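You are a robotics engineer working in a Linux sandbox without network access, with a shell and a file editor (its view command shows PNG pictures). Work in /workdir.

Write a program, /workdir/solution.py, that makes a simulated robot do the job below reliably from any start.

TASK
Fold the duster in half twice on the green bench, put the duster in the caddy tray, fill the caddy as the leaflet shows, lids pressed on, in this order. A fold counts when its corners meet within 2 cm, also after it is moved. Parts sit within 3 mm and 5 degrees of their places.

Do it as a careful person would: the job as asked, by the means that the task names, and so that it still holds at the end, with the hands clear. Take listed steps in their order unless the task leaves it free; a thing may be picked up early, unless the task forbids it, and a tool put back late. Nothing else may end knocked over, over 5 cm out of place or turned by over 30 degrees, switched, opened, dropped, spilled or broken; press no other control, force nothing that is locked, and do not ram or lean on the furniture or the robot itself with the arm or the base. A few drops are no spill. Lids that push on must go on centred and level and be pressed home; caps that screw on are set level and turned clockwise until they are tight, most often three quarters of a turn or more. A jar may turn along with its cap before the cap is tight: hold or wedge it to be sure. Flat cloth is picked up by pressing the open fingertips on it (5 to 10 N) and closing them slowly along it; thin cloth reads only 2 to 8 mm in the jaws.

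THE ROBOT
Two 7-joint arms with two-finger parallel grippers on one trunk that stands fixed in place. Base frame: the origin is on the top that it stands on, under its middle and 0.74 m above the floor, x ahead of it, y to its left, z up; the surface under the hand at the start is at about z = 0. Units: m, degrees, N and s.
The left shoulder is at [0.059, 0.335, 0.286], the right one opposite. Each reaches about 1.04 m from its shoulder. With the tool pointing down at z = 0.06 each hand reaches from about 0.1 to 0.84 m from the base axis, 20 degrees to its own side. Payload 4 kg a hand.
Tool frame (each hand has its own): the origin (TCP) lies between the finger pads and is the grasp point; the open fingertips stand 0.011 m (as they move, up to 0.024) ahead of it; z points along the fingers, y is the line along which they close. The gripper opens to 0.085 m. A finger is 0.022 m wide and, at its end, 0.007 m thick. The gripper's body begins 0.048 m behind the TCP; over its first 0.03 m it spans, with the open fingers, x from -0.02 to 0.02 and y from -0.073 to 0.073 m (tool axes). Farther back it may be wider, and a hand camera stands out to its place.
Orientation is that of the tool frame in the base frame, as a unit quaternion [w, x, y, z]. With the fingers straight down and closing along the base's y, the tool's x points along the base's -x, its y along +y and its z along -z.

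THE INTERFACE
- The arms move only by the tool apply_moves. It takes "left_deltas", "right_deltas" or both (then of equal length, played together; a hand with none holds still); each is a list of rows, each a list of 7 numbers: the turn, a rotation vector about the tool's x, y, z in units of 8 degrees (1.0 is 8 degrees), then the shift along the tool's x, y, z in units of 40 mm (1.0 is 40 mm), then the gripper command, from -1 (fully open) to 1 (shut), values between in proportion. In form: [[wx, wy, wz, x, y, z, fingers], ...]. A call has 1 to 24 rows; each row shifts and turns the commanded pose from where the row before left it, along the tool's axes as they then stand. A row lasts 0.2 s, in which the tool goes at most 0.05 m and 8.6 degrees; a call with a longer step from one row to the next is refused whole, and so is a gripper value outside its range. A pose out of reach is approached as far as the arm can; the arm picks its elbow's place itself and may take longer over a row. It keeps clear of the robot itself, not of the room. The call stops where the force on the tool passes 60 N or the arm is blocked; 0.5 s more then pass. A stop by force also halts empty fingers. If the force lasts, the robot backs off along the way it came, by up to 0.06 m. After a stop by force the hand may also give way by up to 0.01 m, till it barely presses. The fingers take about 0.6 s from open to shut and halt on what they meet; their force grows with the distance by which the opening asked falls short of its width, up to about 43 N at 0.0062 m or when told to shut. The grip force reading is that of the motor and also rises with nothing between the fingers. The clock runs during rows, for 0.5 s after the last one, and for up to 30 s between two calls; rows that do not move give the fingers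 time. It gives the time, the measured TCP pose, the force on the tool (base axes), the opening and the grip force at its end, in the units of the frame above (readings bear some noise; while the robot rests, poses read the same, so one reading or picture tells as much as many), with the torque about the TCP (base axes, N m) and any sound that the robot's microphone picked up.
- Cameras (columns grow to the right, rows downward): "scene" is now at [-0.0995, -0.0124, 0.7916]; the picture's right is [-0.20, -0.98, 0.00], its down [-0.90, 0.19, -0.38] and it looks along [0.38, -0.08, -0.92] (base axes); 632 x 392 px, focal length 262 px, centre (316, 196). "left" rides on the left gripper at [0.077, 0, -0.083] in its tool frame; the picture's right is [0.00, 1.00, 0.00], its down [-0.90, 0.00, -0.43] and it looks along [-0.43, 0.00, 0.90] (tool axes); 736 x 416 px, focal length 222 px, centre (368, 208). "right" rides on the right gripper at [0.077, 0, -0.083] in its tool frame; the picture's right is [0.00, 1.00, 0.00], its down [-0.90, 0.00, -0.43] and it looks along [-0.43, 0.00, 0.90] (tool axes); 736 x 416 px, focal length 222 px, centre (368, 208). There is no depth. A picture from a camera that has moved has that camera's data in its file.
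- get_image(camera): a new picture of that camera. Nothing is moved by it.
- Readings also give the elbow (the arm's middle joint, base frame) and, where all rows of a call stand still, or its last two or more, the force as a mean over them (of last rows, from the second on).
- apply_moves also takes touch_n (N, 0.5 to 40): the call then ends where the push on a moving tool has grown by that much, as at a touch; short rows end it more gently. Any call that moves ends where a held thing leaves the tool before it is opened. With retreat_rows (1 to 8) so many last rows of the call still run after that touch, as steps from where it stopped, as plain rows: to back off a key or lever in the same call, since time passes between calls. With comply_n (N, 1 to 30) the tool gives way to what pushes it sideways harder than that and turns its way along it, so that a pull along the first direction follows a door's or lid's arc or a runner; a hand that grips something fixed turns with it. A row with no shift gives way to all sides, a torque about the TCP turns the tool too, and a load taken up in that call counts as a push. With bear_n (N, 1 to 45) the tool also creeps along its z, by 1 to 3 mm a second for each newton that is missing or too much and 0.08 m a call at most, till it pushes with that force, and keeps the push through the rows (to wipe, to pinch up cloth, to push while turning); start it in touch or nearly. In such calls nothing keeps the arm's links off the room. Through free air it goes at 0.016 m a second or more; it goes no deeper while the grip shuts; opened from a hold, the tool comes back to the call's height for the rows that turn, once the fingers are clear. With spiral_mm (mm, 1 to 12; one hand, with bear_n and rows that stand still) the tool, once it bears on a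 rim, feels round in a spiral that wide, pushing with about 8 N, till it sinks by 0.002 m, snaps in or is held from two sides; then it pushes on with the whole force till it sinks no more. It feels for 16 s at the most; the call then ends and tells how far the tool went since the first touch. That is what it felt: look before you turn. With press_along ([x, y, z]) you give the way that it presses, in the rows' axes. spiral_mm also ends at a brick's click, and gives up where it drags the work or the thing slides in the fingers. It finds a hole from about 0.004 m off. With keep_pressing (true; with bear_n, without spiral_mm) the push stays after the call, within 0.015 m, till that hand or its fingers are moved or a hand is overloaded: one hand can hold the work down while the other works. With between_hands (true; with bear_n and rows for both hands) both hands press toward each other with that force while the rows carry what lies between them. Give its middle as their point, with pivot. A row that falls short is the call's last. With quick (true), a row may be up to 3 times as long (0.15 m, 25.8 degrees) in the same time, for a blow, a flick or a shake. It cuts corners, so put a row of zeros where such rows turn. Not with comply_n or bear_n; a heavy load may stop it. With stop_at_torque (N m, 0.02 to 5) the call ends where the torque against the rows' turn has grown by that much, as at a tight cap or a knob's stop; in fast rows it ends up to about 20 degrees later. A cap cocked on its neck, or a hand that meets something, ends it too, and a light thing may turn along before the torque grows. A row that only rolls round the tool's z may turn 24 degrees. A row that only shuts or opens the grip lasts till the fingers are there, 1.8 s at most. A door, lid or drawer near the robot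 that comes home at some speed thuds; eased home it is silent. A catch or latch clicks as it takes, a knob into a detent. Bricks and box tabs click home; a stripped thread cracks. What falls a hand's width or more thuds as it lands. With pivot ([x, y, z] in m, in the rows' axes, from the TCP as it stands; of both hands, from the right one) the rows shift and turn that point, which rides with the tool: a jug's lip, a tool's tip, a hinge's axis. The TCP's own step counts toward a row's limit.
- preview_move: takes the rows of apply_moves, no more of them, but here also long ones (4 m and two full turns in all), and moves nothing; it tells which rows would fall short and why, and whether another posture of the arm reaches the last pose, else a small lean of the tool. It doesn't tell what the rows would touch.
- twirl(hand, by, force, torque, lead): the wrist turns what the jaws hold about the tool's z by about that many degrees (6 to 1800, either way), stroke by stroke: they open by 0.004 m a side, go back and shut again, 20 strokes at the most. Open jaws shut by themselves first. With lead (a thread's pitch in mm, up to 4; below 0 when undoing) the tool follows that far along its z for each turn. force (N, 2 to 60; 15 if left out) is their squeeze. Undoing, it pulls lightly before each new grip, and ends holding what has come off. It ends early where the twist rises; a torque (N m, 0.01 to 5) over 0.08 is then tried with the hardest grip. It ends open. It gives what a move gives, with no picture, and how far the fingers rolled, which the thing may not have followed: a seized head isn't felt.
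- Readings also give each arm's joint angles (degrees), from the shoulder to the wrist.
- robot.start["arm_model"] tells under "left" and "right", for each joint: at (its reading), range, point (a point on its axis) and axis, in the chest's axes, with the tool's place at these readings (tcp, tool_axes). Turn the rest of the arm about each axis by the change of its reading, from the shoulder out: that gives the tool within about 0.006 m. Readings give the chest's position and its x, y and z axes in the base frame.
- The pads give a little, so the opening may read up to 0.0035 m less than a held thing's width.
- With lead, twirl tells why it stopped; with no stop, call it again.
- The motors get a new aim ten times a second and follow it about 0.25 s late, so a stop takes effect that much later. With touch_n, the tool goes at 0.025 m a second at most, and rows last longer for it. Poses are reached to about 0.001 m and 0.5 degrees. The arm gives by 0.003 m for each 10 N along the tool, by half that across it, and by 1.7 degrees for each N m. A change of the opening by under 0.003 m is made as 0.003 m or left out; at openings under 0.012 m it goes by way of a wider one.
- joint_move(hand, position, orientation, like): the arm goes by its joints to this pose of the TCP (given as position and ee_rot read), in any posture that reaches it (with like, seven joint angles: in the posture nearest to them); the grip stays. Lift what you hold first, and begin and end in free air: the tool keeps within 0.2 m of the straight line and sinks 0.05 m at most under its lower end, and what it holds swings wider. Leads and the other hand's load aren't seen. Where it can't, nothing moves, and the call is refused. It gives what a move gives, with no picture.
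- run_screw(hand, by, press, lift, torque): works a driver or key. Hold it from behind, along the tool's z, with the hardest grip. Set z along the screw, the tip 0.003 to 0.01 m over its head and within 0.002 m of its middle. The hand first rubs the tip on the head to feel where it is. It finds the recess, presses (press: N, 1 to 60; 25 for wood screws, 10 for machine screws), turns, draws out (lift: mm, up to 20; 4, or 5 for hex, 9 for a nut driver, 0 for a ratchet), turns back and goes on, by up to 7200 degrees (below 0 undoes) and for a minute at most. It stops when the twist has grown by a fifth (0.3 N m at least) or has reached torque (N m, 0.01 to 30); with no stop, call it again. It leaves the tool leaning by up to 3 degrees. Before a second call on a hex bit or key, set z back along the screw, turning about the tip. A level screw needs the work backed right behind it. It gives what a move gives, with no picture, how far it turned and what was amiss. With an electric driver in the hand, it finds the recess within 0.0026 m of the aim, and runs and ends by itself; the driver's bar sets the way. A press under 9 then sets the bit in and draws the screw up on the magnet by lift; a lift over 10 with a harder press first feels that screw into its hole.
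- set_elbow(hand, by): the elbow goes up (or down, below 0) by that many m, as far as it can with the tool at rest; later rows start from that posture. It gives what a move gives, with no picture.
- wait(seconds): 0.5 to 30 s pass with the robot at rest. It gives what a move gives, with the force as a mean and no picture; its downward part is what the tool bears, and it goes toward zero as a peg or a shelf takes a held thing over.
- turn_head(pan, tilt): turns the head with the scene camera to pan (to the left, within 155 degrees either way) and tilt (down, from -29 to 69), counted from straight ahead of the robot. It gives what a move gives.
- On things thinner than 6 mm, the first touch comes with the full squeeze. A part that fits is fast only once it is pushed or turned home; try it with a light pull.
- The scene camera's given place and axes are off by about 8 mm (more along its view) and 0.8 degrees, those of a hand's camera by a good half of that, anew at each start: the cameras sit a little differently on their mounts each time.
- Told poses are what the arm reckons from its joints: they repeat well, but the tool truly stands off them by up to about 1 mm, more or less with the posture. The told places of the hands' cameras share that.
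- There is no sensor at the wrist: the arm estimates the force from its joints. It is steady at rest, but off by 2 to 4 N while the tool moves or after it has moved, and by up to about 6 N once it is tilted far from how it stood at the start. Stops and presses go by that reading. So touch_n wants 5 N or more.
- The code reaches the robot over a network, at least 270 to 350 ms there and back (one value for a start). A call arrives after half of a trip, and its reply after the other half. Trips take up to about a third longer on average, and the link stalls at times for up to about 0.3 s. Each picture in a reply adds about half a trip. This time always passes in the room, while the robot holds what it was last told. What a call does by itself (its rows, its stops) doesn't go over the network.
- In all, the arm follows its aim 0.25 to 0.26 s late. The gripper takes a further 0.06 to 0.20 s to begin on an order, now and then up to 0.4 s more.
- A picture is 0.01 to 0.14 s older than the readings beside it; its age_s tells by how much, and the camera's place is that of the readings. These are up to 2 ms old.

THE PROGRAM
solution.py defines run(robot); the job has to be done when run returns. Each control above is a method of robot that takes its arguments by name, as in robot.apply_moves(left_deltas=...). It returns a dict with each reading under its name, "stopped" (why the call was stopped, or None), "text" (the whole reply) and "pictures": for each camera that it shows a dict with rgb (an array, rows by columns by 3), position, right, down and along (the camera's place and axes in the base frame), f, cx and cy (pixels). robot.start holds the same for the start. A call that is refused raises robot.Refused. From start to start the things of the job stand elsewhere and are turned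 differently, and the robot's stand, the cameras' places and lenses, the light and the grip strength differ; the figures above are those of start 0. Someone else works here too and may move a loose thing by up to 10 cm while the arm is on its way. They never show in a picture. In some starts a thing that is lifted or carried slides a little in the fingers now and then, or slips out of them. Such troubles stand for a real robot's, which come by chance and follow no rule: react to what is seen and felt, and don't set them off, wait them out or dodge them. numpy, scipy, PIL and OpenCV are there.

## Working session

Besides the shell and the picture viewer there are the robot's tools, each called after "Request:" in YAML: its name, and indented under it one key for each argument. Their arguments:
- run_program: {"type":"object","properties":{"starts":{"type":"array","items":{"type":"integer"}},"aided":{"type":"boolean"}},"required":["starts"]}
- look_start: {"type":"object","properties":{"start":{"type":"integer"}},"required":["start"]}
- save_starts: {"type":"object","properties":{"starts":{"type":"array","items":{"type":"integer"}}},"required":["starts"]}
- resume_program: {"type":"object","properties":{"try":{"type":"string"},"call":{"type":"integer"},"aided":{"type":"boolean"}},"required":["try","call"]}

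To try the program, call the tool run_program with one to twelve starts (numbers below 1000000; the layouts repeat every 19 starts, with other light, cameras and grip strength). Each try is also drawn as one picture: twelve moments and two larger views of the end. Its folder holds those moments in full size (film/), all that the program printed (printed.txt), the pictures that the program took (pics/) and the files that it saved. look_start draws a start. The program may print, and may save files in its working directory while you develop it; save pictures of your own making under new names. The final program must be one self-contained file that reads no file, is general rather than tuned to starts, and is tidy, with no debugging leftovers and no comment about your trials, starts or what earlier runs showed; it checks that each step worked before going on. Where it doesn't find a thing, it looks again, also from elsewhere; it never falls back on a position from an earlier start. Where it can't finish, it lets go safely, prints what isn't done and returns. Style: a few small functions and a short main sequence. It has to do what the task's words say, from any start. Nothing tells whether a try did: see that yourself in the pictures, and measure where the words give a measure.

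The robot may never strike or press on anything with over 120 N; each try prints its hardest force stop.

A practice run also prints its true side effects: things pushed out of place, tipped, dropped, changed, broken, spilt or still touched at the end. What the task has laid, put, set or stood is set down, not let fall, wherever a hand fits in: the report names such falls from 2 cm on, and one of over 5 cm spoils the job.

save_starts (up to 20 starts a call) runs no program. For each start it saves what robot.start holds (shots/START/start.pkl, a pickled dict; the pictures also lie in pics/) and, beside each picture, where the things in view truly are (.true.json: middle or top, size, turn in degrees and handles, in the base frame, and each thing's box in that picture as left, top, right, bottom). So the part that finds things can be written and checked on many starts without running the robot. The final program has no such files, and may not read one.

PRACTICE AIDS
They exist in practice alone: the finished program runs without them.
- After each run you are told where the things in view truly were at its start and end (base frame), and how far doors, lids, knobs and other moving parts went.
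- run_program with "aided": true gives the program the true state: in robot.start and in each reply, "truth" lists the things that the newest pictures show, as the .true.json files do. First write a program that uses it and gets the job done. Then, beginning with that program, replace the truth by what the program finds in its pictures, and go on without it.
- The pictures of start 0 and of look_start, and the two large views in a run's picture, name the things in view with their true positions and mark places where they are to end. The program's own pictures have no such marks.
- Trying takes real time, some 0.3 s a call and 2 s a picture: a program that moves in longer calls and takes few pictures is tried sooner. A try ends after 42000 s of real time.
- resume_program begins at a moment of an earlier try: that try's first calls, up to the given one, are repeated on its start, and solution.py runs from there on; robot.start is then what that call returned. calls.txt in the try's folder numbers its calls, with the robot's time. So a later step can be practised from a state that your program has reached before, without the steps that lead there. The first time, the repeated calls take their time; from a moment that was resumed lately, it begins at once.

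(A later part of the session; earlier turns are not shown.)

```bash
cd /workdir && diff dev/old_85_v3.py src/85_cloth.py; cat dev/notes.py; cat dev/exp16.py; ls dev
```

```text
159c159
<     choices = [(corner, goal, 1 + 0.6 * corner.hemmed) for corner in view.corners for goal in goals]
---
>     choices = [(corner, goal, 1.6 if corner.hemmed else 0.6 + 0.4 * view.hemmed_at(corner.point)) for corner in view.corners for goal in goals]
186,187c186,187
< def hang(rig, view):
<     """Lift the duster where the fingers have most room, till it falls open, and trail it onto the bench."""
---
> def roomiest(rig, view):
>     """The spot on the duster where the fingers have most room."""
189c189,193
<     spot = spots[np.argmax(rig.gaps(spots[:, None] * [1, 1, 0] + 0.05 * Z, 0).clip(max=0.045) - 0.02 * norm(beside(rig, 0.3, 0.4) - spots))]
---
>     return spots[np.argmax(rig.gaps(spots[:, None] * [1, 1, 0] + 0.05 * Z, 0).clip(max=0.045) - 0.02 * norm(beside(rig, 0.3, 0.4) - spots))]
> 
> 
> def hang(rig, spot, yaw):
>     """Lift the duster by one spot till it falls open, and trail it onto the bench."""
191,192c195,196
<     trail = [(beside(rig, x, 0.42) + z * Z, 270, 0, 0) for x, z in ((0.28, 0.38), (0.29, 0.33), (0.54, 0.04), (0.57, 0.012))]
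<     above, *moves = (holding(rig, [{"left": hold}])[0] for hold in [(spot, 200, 0, 0), (level(spot, 0.15), 200, 0, 0), *trail])
---
>     trail = [(beside(rig, x, 0.41) + z * Z, 270, 0, 0) for x, z in ((0.26, 0.39), (0.27, 0.335), (0.56, 0.04), (0.62, 0.012))]
>     above, *moves = (holding(rig, [{"left": hold}])[0] for hold in [(spot, yaw, 0, 0), (level(spot, 0.15), yaw, 0, 0), *trail])
197c201
<     log('ACT H' + mm([rig.width('left') * 10]))
---
>     log('ACT H%d' % yaw + mm([rig.width('left') * 10]))
198a203
>     cnote(rig, 'hung', ['left'])
201c206
<     return beside(rig, 0.44, 0.42)
---
>     return beside(rig, 0.48, 0.4)
207d211
<     least = 35 if fussy and view.open else -10    # spreading it sideways as well would crease it both ways
213c217
<         if (0.115 + 0.015 * fussy < norm(line) < 0.31 and least < bearing(line) < 150 and max(angle_between([a, -b], -line)) < 40
---
>         if (0.115 + 0.015 * fussy < norm(line) < 0.31 and -10 < bearing(line) < 150 and max(angle_between([a, -b], -line)) < 40
285c289
< def lay(rig, up, down):
---
> def lay(rig, up, down, off):
289a294
>     release(rig, off)
297,298c302
<     lay(rig, up, down)
<     release(rig, off)
---
>     lay(rig, up, down, off)
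303c307,310
<     """Pinch the doubled duster at its crease, and lift that to raise both layers into a ridge for the other hand."""
---
>     """Pinch the doubled duster at its crease, and lift that to raise both layers into a ridge for the other hand.
> 
>     That hand starts off the middle, which leaves more of the outer layer on the side that has to go round underneath."""
>     aside = 0.005 * unit(np.cross(Z, grips["left"][:3, 3] - grips["right"][:3, 3]))
308,310c315,317
<                 for mover, height in (("right", 0.03), ("right", 0.003), ("left", 0.005)):
<                     rig.glide({mover: [shifted(grips[mover], height * Z)]}, 0.05)
<             shut_on(rig, [hand], force := on_top(rig, [hand], force))
---
>                 for mover, step in (("right", 0.03 * Z), ("right", 0.003 * Z), ("left", 0.005 * Z + aside)):
>                     rig.glide({mover: [shifted(grips[mover], step)]}, 0.05)
>             shut_on(rig, [hand], force := on_top(rig, [hand], force), {hand: shifted(rig.tool(hand), -aside * (hand == "left"))})
321,343d327
< def pinning(laid, off, back):
<     """Poses in which the right hand leaves its grip and comes down on the cloth behind the left hand."""
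<     spot = level(apply(laid["left"], Z * fingertip(0))) + 0.095 * back
<     over = [pose(spot + step, downward(bearing(back) - 90, 20)) @ pose(-Z * fingertip(0))
<             for step in ((0, -0.1, 0.06), (0, 0, 0.035), (0, 0, 0.012))]
<     return [{"left": laid["left"], "right": frame} for frame in [stance["right"] for stance in off] + over]
< 
< 
< def tauten(rig, pins, back):
<     """Hold the folded layers down with the right hand, while the left one pulls the slack out of them."""
<     pins = [{"right": stance["right"]} for stance in pins]
<     release(rig, pins[:3])
<     rig.jaws({"right": 0})
<     rig.glide({"right": [stance["right"] for stance in pins[3:]]}, 0.08)
<     rig.play({"right": [[0] * 6 + [1]] * 6}, bear_n=on_top(rig, ["right"], 4), keep_pressing=True)
<     log('  pin', mm(tips_of(rig, ['right'])[0, 2]), rig.force('right'), rig.force('left'))
<     with suppress(Slipped):
<         rig.glide({"left": [shifted(rig.tool("left"), -0.018 * back)]}, 0.02)
<     log('  pulled', mm(tips_of(rig, ['right'])[0, 2]), rig.force('right'), rig.force('left'))
<     cnote(rig, 'taut', HANDS)
<     rig.glide({"right": [shifted(rig.tool("right"), 0.03 * Z), pins[3]["right"]]}, 0.06)
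< 
< 
346c330
<     ends, back = (view.quad + np.roll(view.quad, -1, axis=0))[np.argsort(view.size)[2:]] / 2, heading(178)
---
>     ends = (view.quad + np.roll(view.quad, -1, axis=0))[np.argsort(view.size)[2:]] / 2
348,350c332,333
<     grips, up, down, off = halving(rig, ends + np.outer([-0.025, 0.012], unit(ends[0] - ends[1])), end, bearing(back) - 90)
<     pins = pinning(down[-1], off, back)
<     come_down(rig, view, grips, up + down + pins, 0.045)
---
>     grips, up, down, off = halving(rig, ends + np.outer([-0.025, 0.012], unit(ends[0] - ends[1])), end, 88)
>     come_down(rig, view, grips, up + down + off, 0.045)
353,356c336,337
<     lay(rig, up, down)
<     tauten(rig, pins, back)
<     release(rig, [{"left": shifted(stance["left"], -0.018 * back)} for stance in off])
<     return end + 0.05 * heading(170)
---
>     lay(rig, up, down, off)
>     return end + 0.06 * heading(170)
392,397c373,384
< def lift_open(rig, view, afresh):
<     """Open the duster by lifting it: by one edge if there is one to be had, and else, to start afresh, by any spot."""
<     if on_bench(rig, view) and not afresh:
<         for pair in edge_pairs(view, fussy=True) + edge_pairs(view, fussy=False):
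<             with suppress(NoRoom):
<                 return spread(rig, view, *pair)
---
> def lift_open(rig, view, attempt):
>     """Open the duster by lifting it: by two corners, or by one, or else by any spot."""
>     if on_bench(rig, view):
>         for left, right in edge_pairs(view, True):
>             if left.hemmed and right.hemmed:
>                 with suppress(NoRoom):
>                     return spread(rig, view, left, right)
>         for corner in sorted(view.corners, key=lambda c: -sum(view.plain(c, *sides) for sides in (c.sides, c.sides[::-1]))):
>             if corner.hemmed:
>                 with suppress(NoRoom):
>                     inward = unit(corner.sides.sum(axis=0))
>                     return hang(rig, corner.point + 0.028 * inward, (bearing(inward) - 35) % 180 + 125)
399c386
<         return hang(rig, view)
---
>         return hang(rig, roomiest(rig, view), 200)
416c403
<     return lift_open(rig, view, afresh=attempt % 3 == 2 and not view.open)
---
>     return lift_open(rig, view, attempt)
STARTS={0: [0.4246, 0.1769, 0.2967], 1: [0.4418, 0.1262, 0.2593], 2: [0.4563, 0.056, 0.2677], 3: [0.4394, 0.1358, 0.2863], 4: [0.4511, 0.089, 0.2742], 5: [0.4522, 0.0832, 0.3067], 6: [0.3758, 0.0249, 0.2672], 7: [0.4154, 0.1979, 0.2984], 8: [0.3738, 0.0318, 0.3255], 9: [0.4453, 0.1134, 0.2506], 10: [0.5443, 0.2646, 0.2614], 11: [0.4461, 0.1124, 0.2299], 12: [0.5435, 0.009, 0.3041], 13: [0.4335, 0.1531, 0.2801], 14: [0.5361, 0.0898, 0.2304], 15: [0.3685, 0.0771, 0.3325], 16: [0.4225, 0.181, 0.3017], 17: [0.4461, 0.1124, 0.2301], 18: [0.5351, 0.0937, 0.2929]}
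def which(rig): return min(STARTS,key=lambda s:norm(np.subtract(STARTS[s],rig.robot.start['left_position'])))
def mm(a): return str(np.round(np.array(a)*1000).astype(int).tolist()).replace(', ',',')
def tc(rig):
    t=true_things(rig,'duster') if rig.robot.truth else None
    return (np.array(t[0]['own_corners']),t[0]) if t else (None,None)
def cnote(rig,tag,hands,cam='left'):
    if not rig.robot.truth: return
    rig.robot.get_image(camera=cam); C,t=tc(rig)
    if C is None: return
    log('   ',tag,rig.robot.n,[rig.width(h) for h in hands],mm(C-tips_of(rig,list(hands))[0]*[1,1,0]))
def vnote(rig,view):
    C,t=tc(rig); s=''; layers=view.layers
    if C is not None:
        D=norm(C[:,None]-C); s=f"open {t['lies_open']} "
        if layers==2: s+='GAP '+mm([np.sort(D[i])[1] for i in (1,3)])+' z'+mm(C[:,2])
        elif layers==4 or D.max()<.08: s+='GAP '+mm(D.max())+' '+mm(C-C[2]*[1,1,0])
        elif t['lies_open']>.8: s+='off '+mm([norm((C-q)[:,:2]).min() for q in view.quad])+' z'+mm(C[:,2])+' '+''.join('h' if c.hemmed else '-' for c in view.corners)
        else: s+=' '.join(f"{np.argmin(norm(C-c.point))}{'h' if c.hemmed else '-'}{norm(C-c.point).min()*1000:.0f}" for c in view.corners)
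    log('VIEW',rig.robot.n,'t',round(rig.robot.t),'L',layers,mm(view.middle[:2]-[0,rig.room.board[1,3]]),*([mm(view.size),'bl',mm(view.blunt),'w',mm(view.waviness),'hem',mm(view.hem_depth())] if view.waviness<.03 else []),s)
def truth_of(rig,part,m):
    T=rig.robot.truth or []; T=T['things'] if isinstance(T,dict) else T
    T=[t for t in T if t['name'].split()[-1]==part.name.split()[-1] and t['name'].split()[0] in('small','polish','shine') and ('bottle' not in part.name or part.name in t['name'])]
    return min(T,key=lambda t:norm(m-t['centre'])) if T else None
def note(rig,tag,part,frame,q,ref):
    m=part.middle(frame); T=truth_of(rig,part,m)
    log(' ',tag,rig.robot.n,'q',round(q,2),'d',((m-part.middle(ref))*1000).round(1),'ang',round(angle_between(frame[:3,2],ref[:3,2]),1),*(['true-est',((T['centre']-m)*1000).round(1),'tilt',T['tilt']] if T else []))
def xnote(rig):
    if not rig.robot.truth: return log('DONE',round(rig.robot.t))
    rig.robot.get_image(camera='scene'); T=rig.robot.truth; c=np.array([t for t in T if t['name']=='care caddy'][0]['centre']); out=[]
    for p in rig.parts:
        g=level(c)+p.middle(p.home); t=truth_of(rig,p,g); out.append(f"{norm(g-t['centre'])*1000:.0f}/{t['tilt']}" if t else '?')
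    C,t=tc(rig); log('DONE',round(rig.robot.t),*out,*(['gap',mm(norm(C[:,None]-C).max()),mm(np.subtract(t['centre'],c))] if t else []))
EX={'n':0}
_overview=overview
def overview(*a,**k):
    EX['n']+=1
    if EX['n']>20: raise SystemExit
    return _overview(*a,**k)
def fill_caddy(rig): pass
_run=run
def run(robot):
    import resource
    with suppress(SystemExit): _run(robot)
    log('RSS',resource.getrusage(resource.RUSAGE_SELF).ru_maxrss//1000)
base0.py
build.sh
cached.py
cl.sh
cloth_notes.py
crops.py
devlib.py
dry.sh
dumps
dups.py
ed.py
exp1.py
exp10.py
exp11.py
exp12.py
exp13.py
exp14.py
exp15.py
exp16.py
exp17.py
exp18.py
exp2.py
exp3.py
exp4.py
exp5.py
exp6.py
exp7.py
exp8.py
exp9.py
exp_base.py
f2.sh
frames
g.py
kin0.py
lg.sh
m.py
mont.py
notes.py
off.py
old_60_v1.py
old_80_v10.py
old_80_v2.py
old_80_v8.py
old_80_v9.py
old_85_flip.py
old_85_sled.py
old_85_v10.py
old_85_v2.py
old_85_v3.py
old_85_v5.py
old_85_v6.py
old_85_v7.py
old_85_v8.py
old_85_v9.py
queue.txt
rec.py
replay.py
seq.py
t_193.py
t_any.py
t_at.py
t_cache.py
t_cal.py
t_close.py
t_col.py
t_cor.py
t_cz.py
t_drag.py
t_dry.py
t_ear.py
t_exp10.py
t_exp2.py
t_exp3.py
t_exp5.py
t_f1.py
t_f2.py
t_f3.py
t_f4.py
t_f5.py
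t_f6.py
t_f7.py
t_f8.py
t_film.py
t_flat.py
t_frames.py
t_grip.py
t_held.py
t_hem2.py
t_hemc.py
t_lay.py
t_lay2.py
t_layout.py
t_lean.py
t_light.py
t_next.py
t_pairs.py
t_par.py
t_parts.py
t_pinch.py
t_plan.py
t_plan2.py
t_pleat.py
t_press.py
t_rand.py
t_rel.py
t_replan.py
t_rims.py
t_runs.py
t_shape.py
t_slide.py
t_startup.py
t_tips.py
t_top.py
t_track.py
t_up.py
t_views.py
t_why2.py
t_why3.py
t_zoom.py
tidy.py
truth_tab.py
views.py
why.py
```

```bash
cd /workdir && cat src/30_rig.py
```

```text
class Rig:
    """The robot with what it knows of its surroundings: it plans, moves and looks."""

    def __init__(self, robot):
        self.robot, self.state = robot, robot.start
        self.arms = {h: Arm(robot.start["arm_model"][h], robot.start["chest position"]) for h in HANDS}
        self.opening = dict.fromkeys(HANDS, FULL_OPEN)      # the opening last asked for
        self.mount = {}                                     # corrections before and after a camera's told place
        self.white = {}                                     # each camera's white balance
        self.room, self.parts, self.heard = None, [], []

    def tool(self, hand):
        w, x, y, z = self.state[hand + "_ee_rot"]
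        return pose(self.state[hand + "_position"], Rotation.from_quat([x, y, z, w]).as_matrix())

    def joints(self, hand):
        return np.radians(self.state[hand + "_joint angles"])

    def width(self, hand):
        return self.state[hand + "_grip_width"]

    def force(self, hand):
        return np.array(self.state[hand + "_wrist_force"])

    # planning

    def body(self, hand, q):
        tool, points, _ = self.arms[hand].forward(q)
        return arm_balls(points[:, [1, 3, 5]], tool, hand_balls(self.opening[hand]))

    def gaps(self, centres, radii, ignore=()):
        """Smallest gap from sets of balls to the room and the loose things."""
        distances = [self.room.distance(centres)]
        for part in self.parts:
            if part.frame is not None and part not in ignore:
                distances.append(part.shape.solids[0].distance(apply(inv(part.frame), centres)))
        return (np.min(distances, axis=0) - radii).min(axis=-1)

    def own_gaps(self, centres, radii):
        """Smallest gap from an arm to both shoulder columns and to itself."""
        columns = np.array([self.arms[h].points[1] - Z * z for h in HANDS for z in np.arange(0, 0.29, 0.04)])
        return np.minimum(ball_gap(centres[:, 11:], radii[11:], columns, np.full(len(columns), 0.056)),
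                          ball_gap(centres[:, 21:], radii[21:], centres[:, :7], np.full(7, 0.055)))

    def clearance(self, hand, q, ignore=()):
        """Smallest gap to the room, the loose things and the robot itself, per posture. Parts or hands may be ignored."""
        centres, radii = self.body(hand, q)
        gaps, other = [self.gaps(centres, radii, ignore), self.own_gaps(centres, radii)], HANDS[hand == "left"]
        if other not in ignore:
            gaps.append(ball_gap(centres, radii + 0.01, *self.body(other, self.joints(other)[None])))
        return np.min(gaps, axis=0)

    def stances(self, holds, square):
        """Poses for a series of holds, each of which gives per hand the place of the shut fingertips, yaw, lean and roll.

        As far as reach and room demand, a hand leans and rolls further, by the same all through; a square hand only leans.
        Also gives the worst shortfall, in metres."""
        hands, shut = list(holds[0]), hand_balls(0.02)[hand_balls(0.02)[:, 2] < -0.015]

        def poses(extra):
            return [np.array([pose(tip, downward(yaw, lean + more[0], roll + more[1])) @ pose(-Z * fingertip(0))
                              for tip, yaw, lean, roll in (hold[hand] for hold in holds)])
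                    for hand, more in zip(hands, extra.reshape(-1, 2) * [1, not square])]

        def shortfalls(extra):
            bodies, short = [], []
            for hand, tools in zip(hands, poses(extra)):
                joints = self.arms[hand].elbow_up(tools)
                centres, radii = arm_balls(joints, tools, shut)
                span = norm(joints[:, 2] - joints[:, 0])
                short += [span - 0.68, 0.31 - span, 0.012 - (self.room.distance(centres) - radii).min(axis=1)]
                bodies += [centres, radii]
            return np.maximum(short + ([0.03 - ball_gap(*bodies)] if len(hands) > 1 else []), 0).ravel()

        extra = optimize.least_squares(lambda x: np.r_[x, 5000 * shortfalls(x)], np.zeros(2 * len(hands)), max_nfev=40).x
        return [dict(zip(hands, frames)) for frames in zip(*poses(extra))], shortfalls(extra).max()

    def follow(self, hand, q, rows, gap, ignore=()):
        """Trace rows from each posture; gives the postures on the way and the joint slack (below 0: no good)."""
        arm, trace, fine = self.arms[hand], [q], np.ones(len(q), bool)
        for frame in rows[1:]:
            q = q.copy()
            if fine.any():
                q[fine], fine[fine] = arm.solve(frame, q[fine], 6)
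            fine &= np.abs(q - trace[-1]).max(axis=1) < 0.45
            trace.append(q)
        trace, ramp = np.stack(trace, axis=1), 0.003 * (np.arange(len(rows)) - 2)
        slack = np.where(fine, arm.slack(trace[:, 1:]).min(axis=1), -1)
        for i in np.flatnonzero(slack > 0):
            gaps = self.clearance(hand, trace[i], ignore)
            if (gaps < np.minimum(gap, np.minimum(gaps[0] + ramp, max(gaps[-1], 0.007) + ramp[::-1]))).any():
                slack[i] = -1
        return trace, slack

    def traces(self, hand, rows, ignore=()):
        """The ways in which the arm can play these rows, best first, and their merits."""
        arm, q = self.arms[hand], self.arms[hand].postures(rows[0])
        q = q[(arm.slack(q) > 0) & (self.clearance(hand, q, ignore) > 0.002)] if len(q) else q
        if len(q) == 0:
            return q[:, None], []
        trace, slack = self.follow(hand, q, rows, -0.002, ignore)
        elbows = arm.forward(trace.reshape(-1, 7))[1][:, 3].reshape(len(q), -1, 3)
        merit = (np.minimum(slack, 20) + 40 * elbows[:, 0, 2] + 400 * self.room.distance(elbows).min(axis=1).clip(max=0.125)
                 - 3 * np.abs(q - self.joints(hand)).max(axis=1))
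        order = [i for i in np.argsort(-merit) if slack[i] > 0]
        return trace[order], merit[order]

    def way(self, hand, frames, ignore=()):
        """A clear way to the first pose, in a posture from which straight moves lead through the others, or None.

        It has three parts: straight legs, postures to swing through, and straight legs again."""
        here, q, work = self.tool(hand), self.joints(hand)[None], rough_rows(frames)[0]
        for top in (0, 0.1, 0.135, 0.17, 0.22):
            legs = [raised(here, top), raised(frames[0], top), frames[0]]
            trace, slack = self.follow(hand, q, rough_rows([here, *legs])[0], 0.012)
            if slack[0] > 0 and self.follow(hand, trace[:, -1], work, -0.002, ignore)[1][0] > 2:
                return legs, [], []
        for start, end in ((0.15, 0.15), (0.15, 0), (0, 0.15), (0.25, 0.15)):
            trace, slack = self.follow(hand, q, rough_rows([here, raised(here, start)])[0], 0.012)
            goals = self.traces(hand, rough_rows([raised(frames[0], end), *frames])[0], ignore)[0][:, 0]
            if (slack[0] > 0 or start == 0) and (swings := self.swing_route(hand, trace[0, -1], goals)):
                return [raised(here, start)], swings, [raised(frames[0], end), frames[0]]
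        return None

    def paired_postures(self, paths):
        """Postures from which both arms can play their paths together without meeting."""
        options = [self.traces(h, rows, ignore=HANDS) for h, rows in zip(HANDS, rough_rows(*(paths[h] for h in HANDS)))]
        bodies = [[self.body(h, trace[::2]) for trace in traces[:20]] for h, (traces, _) in zip(HANDS, options)]
        best, chosen = -np.inf, None
        for (i, left), (j, right) in itertools.product(*map(enumerate, bodies)):
            merit = options[0][1][i] + options[1][1][j]
            if merit + 30 > best and (gap := ball_gap(*left, *right).min()) > 0.012 and merit + min(500 * gap, 30) > best:
                best, chosen = merit + min(500 * gap, 30), {"left": options[0][0][i, 0], "right": options[1][0][j, 0]}
        return chosen

    def swing_route(self, hand, q, goals):
        """Postures, joined by clear joint moves, that lead from one to any of the goal postures."""
        if len(goals) == 0:
            return None
        arm, rng = self.arms[hand], np.random.default_rng(1)
        gaps = [self.clearance(hand, p[None])[0] for p in (q, goals[0])]

        def clear(a, b, margin):
            path = np.linspace(a, b, 3 + int(np.abs(b - a).max() / 0.06))
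            away = np.minimum(np.abs(path - q).max(axis=1), np.abs(path[:, None] - np.array(goals)).max(axis=2).min(axis=1))
            return (self.clearance(hand, path) > np.minimum(margin, min(gaps) - 0.004 + 0.1 * away)).all()

        for goal in goals[:8]:
            if clear(q, goal, 0.025):
                return [goal]
        for margin in (0.025, 0.008):
            trees = [[q]], [[goal] for goal in goals[:8]]    # routes that lead away from either end
            for attempt in range(500):
                middle = q + rng.random() * (goals[attempt % len(goals[:8])] - q) + np.radians([0, -15, 0, 0, 0, 0, 0])
                via = np.clip(middle + rng.normal(0, 0.15 + attempt / 700, 7), arm.low + 0.2, arm.high - 0.2)
                if self.clearance(hand, via[None])[0] > margin:
                    nearest = [sorted(tree, key=lambda route: len(route) + 2 * norm(route[-1] - via))[:2] for tree in trees]
                    out, back = (next((route + [via] for route in routes if clear(route[-1], via, margin)), None) for routes in nearest)
                    if out and back:
                        return out[1:-1] + back[::-1]
                    if out or back:
                        trees[not out].append(out or back)
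        return None

    # moving

    def command(self, hand):
        return 1 - 2 * self.opening[hand] / FULL_OPEN

    def play(self, rows, **options):
        """Run rows, and make sure that nothing cut them short but a touch or a seat that they felt for."""
        for first in range(0, len(next(iter(rows.values()))), 24):
            self.state = self.robot.apply_moves(
                **{h + "_deltas": np.asarray(r, float)[first:first + 24].tolist() for h, r in rows.items()}, **options)
            self.heard.append(str(self.state.get("heard")))
            stop = self.state["stopped"] or next((f"{k}: {v}" for k, v in self.state.items() if "out of reach" in k), None)
            if stop and ("as much as was asked" in stop or "it sank" in stop):
                return True
            if stop:
                raise (Slipped if "left the tool" in stop else Trouble)(stop)
        return False

    def glide(self, paths, speed=0.15, spin=30, **options):
        """Move hands together along straight legs, starting and ending gently. Tells whether a touch ended it."""
        frames = spaced([np.array([self.tool(h), *p]) for h, p in paths.items()], speed, spin, ease="touch_n" not in options)
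        rows = {}
        for hand, path in zip(paths, frames):
            steps = inv(path[:-1]) @ path[1:]
            rows[hand] = np.c_[Rotation.from_matrix(steps[:, :3, :3]).as_rotvec(degrees=True) / 8, steps[:, :3, 3] / 0.04,
                               np.full(len(steps), self.command(hand))]
        return self.play(rows, **options)

    def jaws(self, openings, rows=1, **options):
        """Bring the fingers to these openings, spread over so many rows."""
        moves = {}
        for hand, opening in openings.items():
            before = 1 - 2 * min(self.width(hand), FULL_OPEN) / FULL_OPEN
            self.opening[hand] = opening
            moves[hand] = np.c_[np.zeros((rows, 6)), np.linspace(before, self.command(hand), rows + 1)[1:].clip(-1, 1)]
        self.play(moves, **options)

    def swing(self, hand, goal):
        """Go to a posture by the joints, in pieces short enough to stay near the straight line."""
        q = self.joints(hand)
        tools = self.arms[hand].forward(np.linspace(q, goal, 15))[0]
        line = np.linspace(tools[0, :3, 3], tools[-1, :3, 3], 15)
        if norm(tools[:, :3, 3] - line).max() > 0.14 or tools[:, 2, 3].min() < line[:, 2].min() - 0.035:
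            self.swing(hand, (q + goal) / 2)
            return self.swing(hand, goal)
        x, y, z, w = Rotation.from_matrix(tools[-1, :3, :3]).as_quat().tolist()
        try:
            self.state = self.robot.joint_move(hand=hand, position=tools[-1, :3, 3].tolist(), orientation=[w, x, y, z],
                                               like=np.degrees(goal).tolist())
        except self.robot.Refused as refusal:
            raise Trouble(f"joint move refused: {refusal}") from None
        if self.state["stopped"]:
            raise Trouble(self.state["stopped"])

    def go(self, hand, way):
        before, swings, after = way
        if len(before) and np.abs(np.array(before) - self.tool(hand)).max() > 0.002:
            self.glide({hand: before}, 0.2, 40)
        for q in swings:
            self.swing(hand, q)
        if len(after):
            self.glide({hand: after}, 0.2, 40)

    def travel(self, hand, *frames, ignore=()):
        """Go through free air to the first pose, ready to go on through the others."""
        if not (way := self.way(hand, frames, ignore)):
            raise NoRoom(f"the {hand} arm has no clear way to {frames[0][:3, 3].round(2)}")
        self.go(hand, way)

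    def line_up(self, paths):
        """Bring one hand or both to the start of their paths."""
        if len(paths) == 1:
            return self.travel(*paths, *next(iter(paths.values())))
        goals = self.paired_postures(paths)
        for hand in HANDS:
            if not goals or not (swings := self.swing_route(hand, self.joints(hand), [goals[hand]])):
                raise NoRoom("the arms cannot work together there")
            self.go(hand, ([], swings, paths[hand][:1]))

    def settle(self, hand, frame, within=0.0005):
        """Take out what is left of the error after a move."""
        for _ in range(3):
            error = inv(self.tool(hand)) @ frame
            if norm(error[:3, 3]) < within and Rotation.from_matrix(error[:3, :3]).magnitude() < 12 * within:
                return
            self.glide({hand: [frame]}, 0.05, 15)
```

```bash
cd /workdir && ls runs | tail -45 | tr '\n' ' '; echo; cat dev/seq.py; python3 dev/seq.py 038; python3 dev/seq.py 040
```

```text
036_start284 037_start285 037_start286 037_start287 037_start288 037_start289 037_start290 037_start291 037_start292 037_start293 037_start297 037_start301 037_start303 038_start305 038_start307 038_start308 038_start309 038_start310 038_start313 038_start315 038_start316 038_start317 038_start320 038_start321 038_start322 039_start323 039_start324 039_start326 039_start328 039_start335 039_start338 039_start339 039_start341 039_start354 039_start360 040_start324 040_start326 040_start335 040_start339 040_start341 040_start345 040_start354 040_start360 040_start373 040_start379 
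# seq.py RUN [starts] : one line per try with the course of the cloth work
import sys,re,glob
for run in sorted(glob.glob(f'runs/{sys.argv[1]}_start*'),key=lambda r:int(r.split('start')[1])):
    s=run.split('start')[1]
    if sys.argv[2:] and s not in sys.argv[2:]: continue
    out=[]
    for l in open(run+'/log.txt'):
        l=re.sub(r'^\[ *\d+\]','',l).strip()
        if m:=re.match(r'VIEW (\d+) t \d+ L (\w+)(.*)',l):
            o=re.search(r'open ([\d.]+)',l); g=re.search(r'GAP (\S+)',l)
            out.append(f"{m[1]}:"+(f"L{m[2]}" if m[2]!='None' else '')+(f"g{g[1]}" if g else o[1][1:] if o and o[1][0]=='0' else o[1] if o else '')+(h[1] if (h:=re.search(r'\] ([h-]+)$',l)) else ''))
        elif l.startswith('DONE'): out.append(l)
        elif l.startswith('drag'): out.append('d')
        elif l.startswith('hung 0'): out.append('S')
        elif l.startswith('ACT'): out.append(l[4:])
        elif l.startswith(('TROUBLE','END','CRASH')): out.append('!'+('slip' if 'left the tool' in l else 'empty' if 'nothing' in l else ' '.join(l.split()[2:6])))
    out=[x for i,x in enumerate(out) if not i or x!=out[i-1]]
    print(s,' '.join(out)[:700])
305 31:.2 d 46:.48 d 61:.71 d 76:.77 d 91:.79 B 106:.7 d 121:.84hhh d 136:.84hhh B 151:.72 d 165:.82hhh B 179:.7 d 194:.81hhh S-[32,24] 219:.86hhhh d 234:.97hhhh 266:L2g[8,5]
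307 32:.23 d 46:.54 d 62:.8 d 77:.96hhhh 108:L2g[8,9] 149:L4g21 169:L4g22
308 29:.21 d 44:.55 d 59:.94hhh d 74:.97hhh B 89:.9hh-h d 104:.99hhhh 129:L2g[6,5] 170:L4g15 189:L4g11
309 34:.25 d 49:.56 d 66:.94hh-h d 82:.97hhhh 106:L2g[7,8] 147:L4g19 167:L4g17
310 34:.25 d 48:.54 d 64:.79 d 79:.96hhhh 103:L2g[7,7] regripl 152:L4g18 172:L4g17
313 30:.22 d 45:.48 d 61:.71 d 76:.84h-h d 91:.95hhh d 106:1.0hhhh 132:L2g[2,5] 173:L4g14 193:L4g12
315 35:.25 d 50:.55 d 65:.82h-h d 80:.97hhh d 95:.99hhhh d 111:1.0hhhh 142:L2g[5,5] 184:L4g13 204:L4g13
316 32:.21 d 47:.44 d 62:.51 d 79:.5 s20-[48,24] 106:.85hhh d 121:.88hhh d 136:.97hhh d 152:.96hhh B 167:.89hhh d 183:.95hhh B 198:.87hhh d 217:.97hhh S+[52,24] 241:.78 d 257:.79 B 272:.72 d
317 33:.21 d 48:.5 d 64:.97hhhh 88:L2g[7,6] 129:L4g14 149:L4g11
320 32:.2 d 47:.49 d 62:.76 d 77:.95hhhh 101:L2g[7,9] 142:L4g15 162:L4g16
321 35:.22 d 50:.54 d 65:.79 d 80:.92hh-h d 95:.99hhhh d 111:.99hhhh 142:L2g[5,5] 184:L4g13 204:L4g10
322 34:.2 d 49:.23 d 64:.3 d 79:.31 s11-[59,88] 107:.62 d 123:.72 d 138:.72 !empty 155:.72 d 170:.74 s17-[23,72] 197:.73 d 212:.8 d 227:.84--hh d 242:.85--hh s19+[23,52] 268:.73 d 283:.83-hh d
324 32:.2 d 47:.48 d 62:.71 d 77:.86hhh d 95:.88hhh B 109:.76 d 123:.88hhh B 137:.75 d 155:.85hhh S-[23,23] 180:.83hhhh d 196:1.0hhhh 225:L2g[5,5] regripl 266:.32 d 281:.33 H200[23] 298:.43 d 313:.54 d 328:.56 H160[21] 346:.57 d 361:.57 !empty 377:.59 d
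326 32:.23 d 47:.53 d 62:.8 d 83:.96hhhh 111:L2g[8,6] 145:g80 d 160:.31 !empty 175:.31 d 189:.31 H220[24] 206:.41 d 221:.6 d 236:.79 d 251:.93hh- d 266:.95hhh- B 281:.85hhh- d 297:.92hhh- B 312:.82hh d 327:.94hhh- !empty 348:.93hhh- d 363:.94hh- B
335 30:.21 d 45:.44 d 60:.51 d 75:.7 d 90:.88h-- d 105:.89h--- B 120:.82hh-- d 135:.78 B 150:.71 d 165:.78 H298[12] 182:.38 d 197:.63 d 212:.65 B 226:.54 !empty 241:.57 d 256:.67 d 271:.74 d 289:.75 B 303:.64 !empty 323:.66 d
339 30:.2 d 44:.41 d 59:.52 d 74:.52 !empty 90:.52 d 105:.53 H141[14] !slip 123:.31 d 138:.3 H200[54] 155:.33 d 170:.48 d 185:.62 d 200:.76 d 215:.84hhh d 230:.93h-hh d 245:.99hhhh 269:L2g[5,7] 302:L4g24 321:g26 H200[68] 338:.6 d 353:.64 d
341 32:.2 d 47:.39 d 62:.46 d 77:.46 H200[32] 95:.43 d 110:.62 d 125:.65 d 140:.68 H155[12] !duster is not in 157:.7 d 172:.76 d 188:.78 !empty 204:.79 d 219:.79 S-[29,32] 244:.91hhhh d 259:.98hhhh 283:L2g[5,4] 316:g51 d 331:g51 H178[17] !duster is not in 349:g51 d 364:g50 H179[29] !slip
345 35:.23 d 50:.54 d 65:.81h-hhh d 83:.96hhhh 115:.5 d 130:.5 H230[24] 148:.34 d 163:.37 d 178:.38 !empty 194:.38 d 209:.4 H145[40] !slip 226:.39 d 242:.4 H156[56] 260:.4 d 275:.4 H184[51] 293:.6 d 314:.62 B 329:.57 H200[64] 347:.4 d 362:.45 d
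354 32:.21 d 52:.45 d 67:.51 d 82:.52 H178[11] !slip 99:.22 d 114:.37 d 130:.44 d 145:.73 d 160:.77 d 175:.78 B 190:.65 d 205:.73 B 220:.62 d 235:.74 H143[11] !slip 252:.35 d 267:.37 H200[49] 285:.27 d 300:.32 d 316:.32 !empty 332:.32 d
360 32:.2 d 47:.41 d 62:.46 d 77:.46 H200[105] 95:.39 d 110:.39 H200[25] 127:.27 d 142:.29 H304[15] 160:.38 d 175:.54 d 190:.68 d 205:.71 !empty 221:.71 d 236:.73 !empty 251:.73 d 265:.77 d 280:.82h-h d 295:.82h-h B 310:.71 H269[9] 327:.75 d
373 32:.21 d 47:.45 d 63:.51 d 79:.79 d 94:.94hh d 109:.96hhh B 124:.87hhh- d 139:.96hhh B 154:.85hhh d 169:.93hhh S+[24,21] 198:.8 d 213:.84hhh d 228:.94hhh d 243:.97hhh d 258:.97hhh B 273:.86hhh d 288:.93hhh B 303:.82hhh d 318:.88hhh S+[24,24] 342:.86hhh d
379 33:.2 d 48:.41 d 63:.46 d 78:.46 H200[36] 96:.46 d 112:.47 H125[32] 130:.6 d 145:.77 d 160:.79 B 175:.68 d 193:.74 B 208:.59 H250[32] 226:.6 d 241:.76 d 259:.79 d 274:.82hhh B 289:.73 d 304:.83hhh B 319:.7 d 334:.77 H248[27]
```

```bash
cd /workdir && for d in runs/038_*; do echo $d; grep -E "pinched|laid|taut|GAP|hung" $d/log.txt | tail -12 | cut -c1-210; done | head -90
```

```text
runs/038_start305
[  613]     pinched 205 [0.0032, 0.0024] [[-21,-267,1],[-23,22,1],[226,29,5],[151,-115,1]]
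[  865]     pinched 247 [0.0028, 0.0028] [[-84,-294,1],[-127,-4,1],[124,42,5],[168,-244,1]]
[  908]     hung 250 [0.0028, 0.0028] [[-201,-193,31],[6,13,32],[21,1,28],[-191,-192,28]]
[  941]     laid 252 [0.0028, 0.0028] [[-288,-103,3],[-80,103,4],[-77,110,1],[-284,-101,1]]
[  976] VIEW 266 t 542 L 2 [381,440] [148,299,144,291] bl [2,5,2,1] w 1 hem 9 open 0.51 GAP [8,5] z[3,4,1,1]
[ 1155]     pinched 285 [0.0053, 0.0046] [[-110,-79,4],[76,102,4],[78,109,1],[-107,-77,2]]
[ 1203]     hung 288 [0.0049, 0.0046] [[-9,29,37],[11,17,31],[-5,26,29],[-6,20,28]]
[ 1238]     laid 290 [0.0049, 0.0046] [[-130,31,7],[-120,28,1],[-134,28,4],[-134,25,6]]
[ 1339]     taut 297 [0.0049, 0.0] [[-130,36,8],[-123,31,1],[-135,32,6],[-135,31,8]]
runs/038_start307
[  295]     pinched 89 [0.0049, 0.0027] [[-164,-255,1],[-118,36,1],[136,13,1],[92,-277,1]]
[  322]     hung 92 [0.0024, 0.0027] [[-193,-193,30],[6,22,35],[14,22,29],[-186,-186,30]]
[  349]     laid 94 [0.0024, 0.0027] [[-287,-99,6],[-75,106,3],[-70,112,1],[-279,-97,3]]
[  384] VIEW 108 t 246 L 2 [383,442] [148,302,146,290] bl [1,4,6,2] w 2 hem 11 open 0.52 GAP [8,9] z[6,3,1,3]
[  540]     pinched 127 [0.0065, 0.0043] [[-111,-78,6],[70,103,3],[75,111,1],[-105,-80,4]]
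[  596]     hung 130 [0.0035, 0.0043] [[-10,25,33],[11,15,41],[8,20,26],[-14,15,29]]
[  635]     laid 132 [0.0035, 0.0043] [[-130,33,7],[-115,28,1],[-136,25,1],[-134,22,7]]
[  732]     taut 139 [0.0035, 0.0] [[-132,34,8],[-116,31,1],[-137,28,1],[-135,25,8]]
[  812] VIEW 149 t 352 L 4 [336,318] [148,151,146,152] bl [4,2,2,4] w 1 hem 5 open 0.26 GAP 21 [[5,5,7],[21,2,1],[0,0,1],[2,-3,7]]
[  947]     laid 161 [0.0035] [[-112,141,28],[-99,149,19],[-117,140,19],[-116,136,27]]
[  978] VIEW 169 t 393 L 4 [368,85] [159,156,145,148] bl [2,11,3,5] w 2 hem 13 open 0.27 GAP 22 [[5,1,28],[18,9,19],[0,0,19],[2,-4,27]]
runs/038_start308
[  301]     pinched 115 [0.0024, 0.0024] [[-185,-244,1],[-122,47,1],[128,-12,1],[72,-295,1]]
[  322]     hung 117 [0.0024, 0.002] [[-193,-199,34],[7,16,31],[6,10,30],[-188,-199,27]]
[  349]     laid 119 [0.0024, 0.002] [[-290,-103,3],[-80,106,4],[-77,101,2],[-286,-101,1]]
[  378] VIEW 129 t 241 L 2 [383,440] [148,295,149,293] bl [2,3,3,2] w 1 hem 4 open 0.51 GAP [6,5] z[3,5,3,1]
[  543]     pinched 148 [0.0064, 0.0032] [[-110,-79,3],[79,106,6],[81,103,4],[-107,-77,1]]
[  599]     hung 151 [0.006, 0.0032] [[-4,24,32],[13,16,30],[9,10,30],[-1,18,25]]
[  640]     laid 153 [0.006, 0.0032] [[-132,31,3],[-125,22,1],[-133,16,2],[-136,25,2]]
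[  752]     taut 160 [0.006, 0.0] [[-130,37,4],[-128,26,1],[-138,21,3],[-136,32,4]]
[  813] VIEW 170 t 342 L 4 [355,320] [151,150,147,153] bl [10,5,2,3] w 1 hem 5 open 0.27 GAP 15 [[3,15,4],[9,5,1],[0,0,2],[0,11,2]]
[  937]     laid 181 [0.0036] [[-120,134,24],[-116,136,19],[-123,128,20],[-124,132,22]]
[  971] VIEW 189 t 382 L 4 [416,82] [152,156,147,148] bl [2,7,6,4] w 1 hem 9 open 0.27 GAP 11 [[3,6,24],[7,8,19],[0,0,20],[-1,4,22]]
runs/038_start309
[  290]     pinched 93 [0.0051, 0.0041] [[-160,-257,1],[-119,37,1],[136,15,1],[101,-272,1]]
[  317]     hung 96 [0.0024, 0.0024] [[-189,-195,33],[4,25,35],[5,29,29],[-185,-191,27]]
[  342]     laid 98 [0.0024, 0.0024] [[-287,-100,3],[-74,107,3],[-71,113,1],[-280,-95,1]]
[  370] VIEW 106 t 238 L 2 [383,442] [148,300,147,290] bl [1,3,6,2] w 2 hem 10 open 0.51 GAP [7,8] z[3,3,1,1]
[  546]     pinched 125 [0.0071, 0.0037] [[-113,-82,3],[76,102,3],[79,108,1],[-108,-81,1]]
[  611]     hung 128 [0.0037, 0.0037] [[-8,26,33],[7,18,41],[8,19,27],[0,18,29]]
[  654]     laid 130 [0.0037, 0.0037] [[-133,30,3],[-115,26,1],[-135,22,1],[-134,24,2]]
[  774]     taut 137 [0.0037, 0.0] [[-133,35,5],[-116,30,1],[-136,27,1],[-134,29,4]]
[  835] VIEW 147 t 337 L 4 [360,319] [148,151,147,152] bl [4,2,3,5] w 1 hem 6 open 0.26 GAP 19 [[3,8,3],[19,2,1],[0,0,1],[2,2,2]]
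[  959]     laid 159 [0.0041] [[-113,143,23],[-100,148,19],[-116,141,19],[-114,140,22]]
[  989] VIEW 167 t 380 L 4 [417,83] [148,153,145,148] bl [2,2,5,6] w 2 hem 6 open 0.27 GAP 17 [[3,2,23],[16,7,19],[0,0,19],[2,-1,22]]
runs/038_start310
[  289]     pinched 90 [0.0023, 0.0033] [[-146,-266,1],[-123,28,1],[136,22,1],[112,-273,1]]
[  316]     hung 93 [0.0023, 0.0023] [[-200,-187,32],[3,25,35],[6,27,26],[-195,-182,33]]
[  350]     laid 95 [0.0023, 0.002] [[-286,-101,3],[-74,105,3],[-74,112,1],[-280,-100,1]]
[  376] VIEW 103 t 236 L 2 [381,443] [299,146,289,150] bl [6,4,1,2] w 3 hem 10 open 0.52 GAP [7,7] z[3,3,1,1]
[  667]     pinched 130 [0.005, 0.005] [[-110,-75,3],[67,100,3],[74,111,1],[-106,-77,1]]
[  722]     hung 133 [0.0043, 0.005] [[-6,23,33],[13,25,44],[12,24,28],[-1,17,27]]
[  762]     laid 135 [0.0043, 0.005] [[-130,32,5],[-110,33,1],[-132,31,1],[-133,27,4]]
[  864]     taut 142 [0.005, 0.0] [[-130,37,5],[-118,36,1],[-135,34,1],[-135,33,6]]
[  922] VIEW 152 t 354 L 4 [356,325] [150,148,145,152] bl [4,4,2,3] w 2 hem 7 open 0.26 GAP 18 [[3,3,7],[16,1,1],[0,0,1],[-1,-1,5]]
[ 1036]     laid 164 [0.005] [[-101,147,28],[-91,151,25],[-106,148,20],[-106,144,27]]
[ 1065] VIEW 172 t 395 L 4 [420,88] [157,155,147,150] bl [2,6,4,3] w 4 hem 13 open 0.27 GAP 17 [[5,-1,28],[15,3,25],[0,0,20],[0,-4,27]]
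runs/038_start313
[  301]     pinched 117 [0.0024, 0.002] [[-225,-209,1],[-112,66,1],[129,-27,1],[20,-302,1]]
[  321]     hung 119 [0.0024, 0.002] [[-195,-195,32],[4,21,33],[4,22,29],[-192,-194,26]]
[  349]     laid 121 [0.0024, 0.002] [[-290,-102,3],[-80,105,2],[-78,105,1],[-286,-102,1]]
[  381] VIEW 132 t 253 L 2 [383,440] [150,297,149,294] bl [1,3,5,3] w 2 hem 6 open 0.51 GAP [2,5] z[3,2,1,1]
[  542]     pinched 151 [0.0053, 0.0048] [[-111,-80,3],[75,107,3],[76,109,1],[-108,-79,1]]
[  596]     hung 154 [0.0048, 0.0048] [[-7,26,34],[12,18,31],[11,18,29],[-7,19,26]]
[  631]     laid 156 [0.0048, 0.0048] [[-131,31,4],[-120,25,1],[-133,22,1],[-135,26,2]]
[  732]     taut 163 [0.0048, 0.0] [[-131,35,5],[-124,26,1],[-136,25,3],[-136,30,5]]
[  792] VIEW 173 t 356 L 4 [331,322] [151,149,146,154] bl [9,3,1,4] w 1 hem 5 open 0.26 GAP 14 [[3,11,3],[12,1,1],[0,0,1],[0,5,2]]
[  969]     laid 185 [0.0032] [[-119,135,23],[-112,139,19],[-121,134,20],[-122,134,22]]
[ 1005] VIEW 193 t 398 L 4 [366,82] [152,155,149,148] bl [2,6,6,4] w 2 hem 10 open 0.27 GAP 12 [[3,1,23],[9,5,19],[0,0,20],[-1,0,22]]
runs/038_start315
[  340]     pinched 123 [0.0024, 0.0024] [[-198,-234,1],[-120,52,1],[133,-8,1],[56,-295,1]]
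[  382]     hung 126 [0.0024, 0.0024] [[-196,-193,29],[3,22,32],[4,22,27],[-195,-192,27]]
[  406]     laid 128 [0.0024, 0.0024] [[-289,-100,3],[-79,106,3],[-75,108,2],[-284,-100,1]]
[  432] VIEW 142 t 298 L 2 [384,441] [297,148,295,149] bl [2,5,2,3] w 1 hem 7 open 0.51 GAP [5,5] z[3,3,2,1]
[  599]     pinched 162 [0.006, 0.0036] [[-112,-76,3],[76,106,3],[79,110,2],[-109,-76,1]]
[  652]     hung 165 [0.0048, 0.0036] [[-14,29,34],[9,22,31],[10,20,27],[-15,19,27]]
[  691]     laid 167 [0.0044, 0.0036] [[-132,31,6],[-123,25,1],[-135,22,2],[-137,24,4]]
[  816]     taut 174 [0.0048, 0.0] [[-133,33,6],[-125,26,1],[-137,24,4],[-138,26,5]]
[  868] VIEW 184 t 401 L 4 [335,317] [149,151,148,153] bl [5,3,2,3] w 1 hem 6 open 0.27 GAP 13 [[4,9,6],[12,2,1],[0,0,2],[-1,2,4]]
[ 1000]     laid 196 [0.0036] [[-120,137,24],[-115,141,19],[-124,137,20],[-125,134,23]]
[ 1030] VIEW 204 t 442 L 4 [365,84] [154,156,148,146] bl [2,6,5,4] w 3 hem 10 open 0.27 GAP 13 [[4,0,24],[9,4,19],[0,0,20],[-1,-3,23]]
runs/038_start316
[  286]     pinched 90 [0.0048, 0.0024] [[-50,-211,1],[-1,8,0],[118,-181,15],[160,-224,1]]
[  776]     pinched 228 [0.0052, 0.0024] [[-249,-264,1],[-200,-27,2],[30,22,4],[12,-270,1]]
runs/038_start317
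[  253]     pinched 75 [0.0023, 0.0031] [[-167,-255,1],[-122,37,1],[136,9,1],[90,-284,2]]
[  281]     hung 78 [0.0023, 0.0021] [[-193,-192,30],[6,20,36],[8,25,29],[-182,-197,25]]
[  303]     laid 80 [0.0023, 0.0021] [[-288,-98,3],[-75,106,3],[-72,112,1],[-283,-96,1]]
[  322] VIEW 88 t 191 L 2 [385,389] [149,299,146,291] bl [2,4,5,3] w 2 hem 9 open 0.52 GAP [7,6] z[3,3,1,1]
```

```bash
cd /workdir && cat dev/views.py; cat dev/t_zoom.py; python3 dev/views.py 040 6 0.55 379:33,48,63,78,96,112,130,145,160,175,241,259 341:32,47,62,77,95,110,125,140,172,188,219,244
```

```text
# calibrated overviews of recorded runs, cached: for key,P,d in views('029','030')
import sys,re,os; sys.path.insert(0,'/workdir/dev')
from t_top import *
def pair(r,n):
    I=[i for i,x in enumerate(r.shots) if x['cam']=='left' and x['call']<=n][-2:]
    d=[t for t in r.shots[I[-1]]['truth'] or [] if t['name']=='duster']
    return [r.pic(i) for i in I],(d[0] if d else None)
def opened(run):
    r=Rec(ns,run); L=open(run+'/log.txt').read(); v=np.array(eval(re.search(r'calibrate left (\[.*?\])',L)[1]))/1000
    i=[i for i,x in enumerate(r.shots) if x['cam']=='left'][0]; p=r.pic(i)
    r.rig.mount['left']=pose(apply(r.rig.tool('left'),CAMERA)-p.camera[:3,3]),nudge(v[3:])
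    return r,L
def centre(P,d): return d['centre'] if d else TopView(P,P[1].camera[:3,3]*[1,1,0]).middle
def views(*runs):
    for run in sorted(sum([glob.glob(f'/workdir/runs/{x}_start*') for x in runs],[])):
        if "calibrate left" not in open(run+"/log.txt").read(): continue
        r,L=opened(run)
        for n in map(int,re.findall(r'VIEW (\d+)',L)):
            P,d=pair(r,n); yield f"{run.split('start')[1]}/{n}",P,d
if __name__=='__main__':   # views.py RUN cols scale S:calls
    out=[]
    for arg in sys.argv[4:]:
        s,cs=arg.split(':'); r,L=opened(f'runs/{sys.argv[1]}_start{s}')
        for n in map(int,cs.split(',')):
            P,d=pair(r,n); V=TopView(P,centre(P,d)); out.append(show(V,P[1:],d and d['own_corners'],text=f'{s}/{n}'))
    k=float(sys.argv[3]); cv2.imwrite('v/a.png',cv2.resize(grid(out,int(sys.argv[2])),None,fx=k,fy=k,interpolation=cv2.INTER_AREA))
# t_zoom.py RUN x0,y0,x1,y1 scale cols S:calls ...
import sys; sys.path.insert(0,'/workdir/dev')
from t_top import *
x0,y0,x1,y1=map(int,sys.argv[2].split(',')); k=float(sys.argv[3]); out=[]
for arg in sys.argv[5:]:
    run,cs=arg.split(':'); r=Rec(ns,f'runs/{sys.argv[1]}_start{run}'); want=set()
    for c in cs.split(','): a=c.split('-'); want|=set(range(int(a[0]),int(a[-1])+1))
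    for x in r.shots:
        if x['call'] in want:
            im=cv2.resize(cv2.imread(x['file'])[y0:y1,x0:x1],None,fx=k,fy=k,interpolation=cv2.INTER_CUBIC); im=(255*(im/255.)**.75).astype(np.uint8); cv2.putText(im,f"{run}/{x['call']} {x['cam']}",(3,14),0,.5,(255,255,255),1); out.append(im)
cv2.imwrite('v/a.png',grid(out,min(len(out),int(sys.argv[4]))))
```

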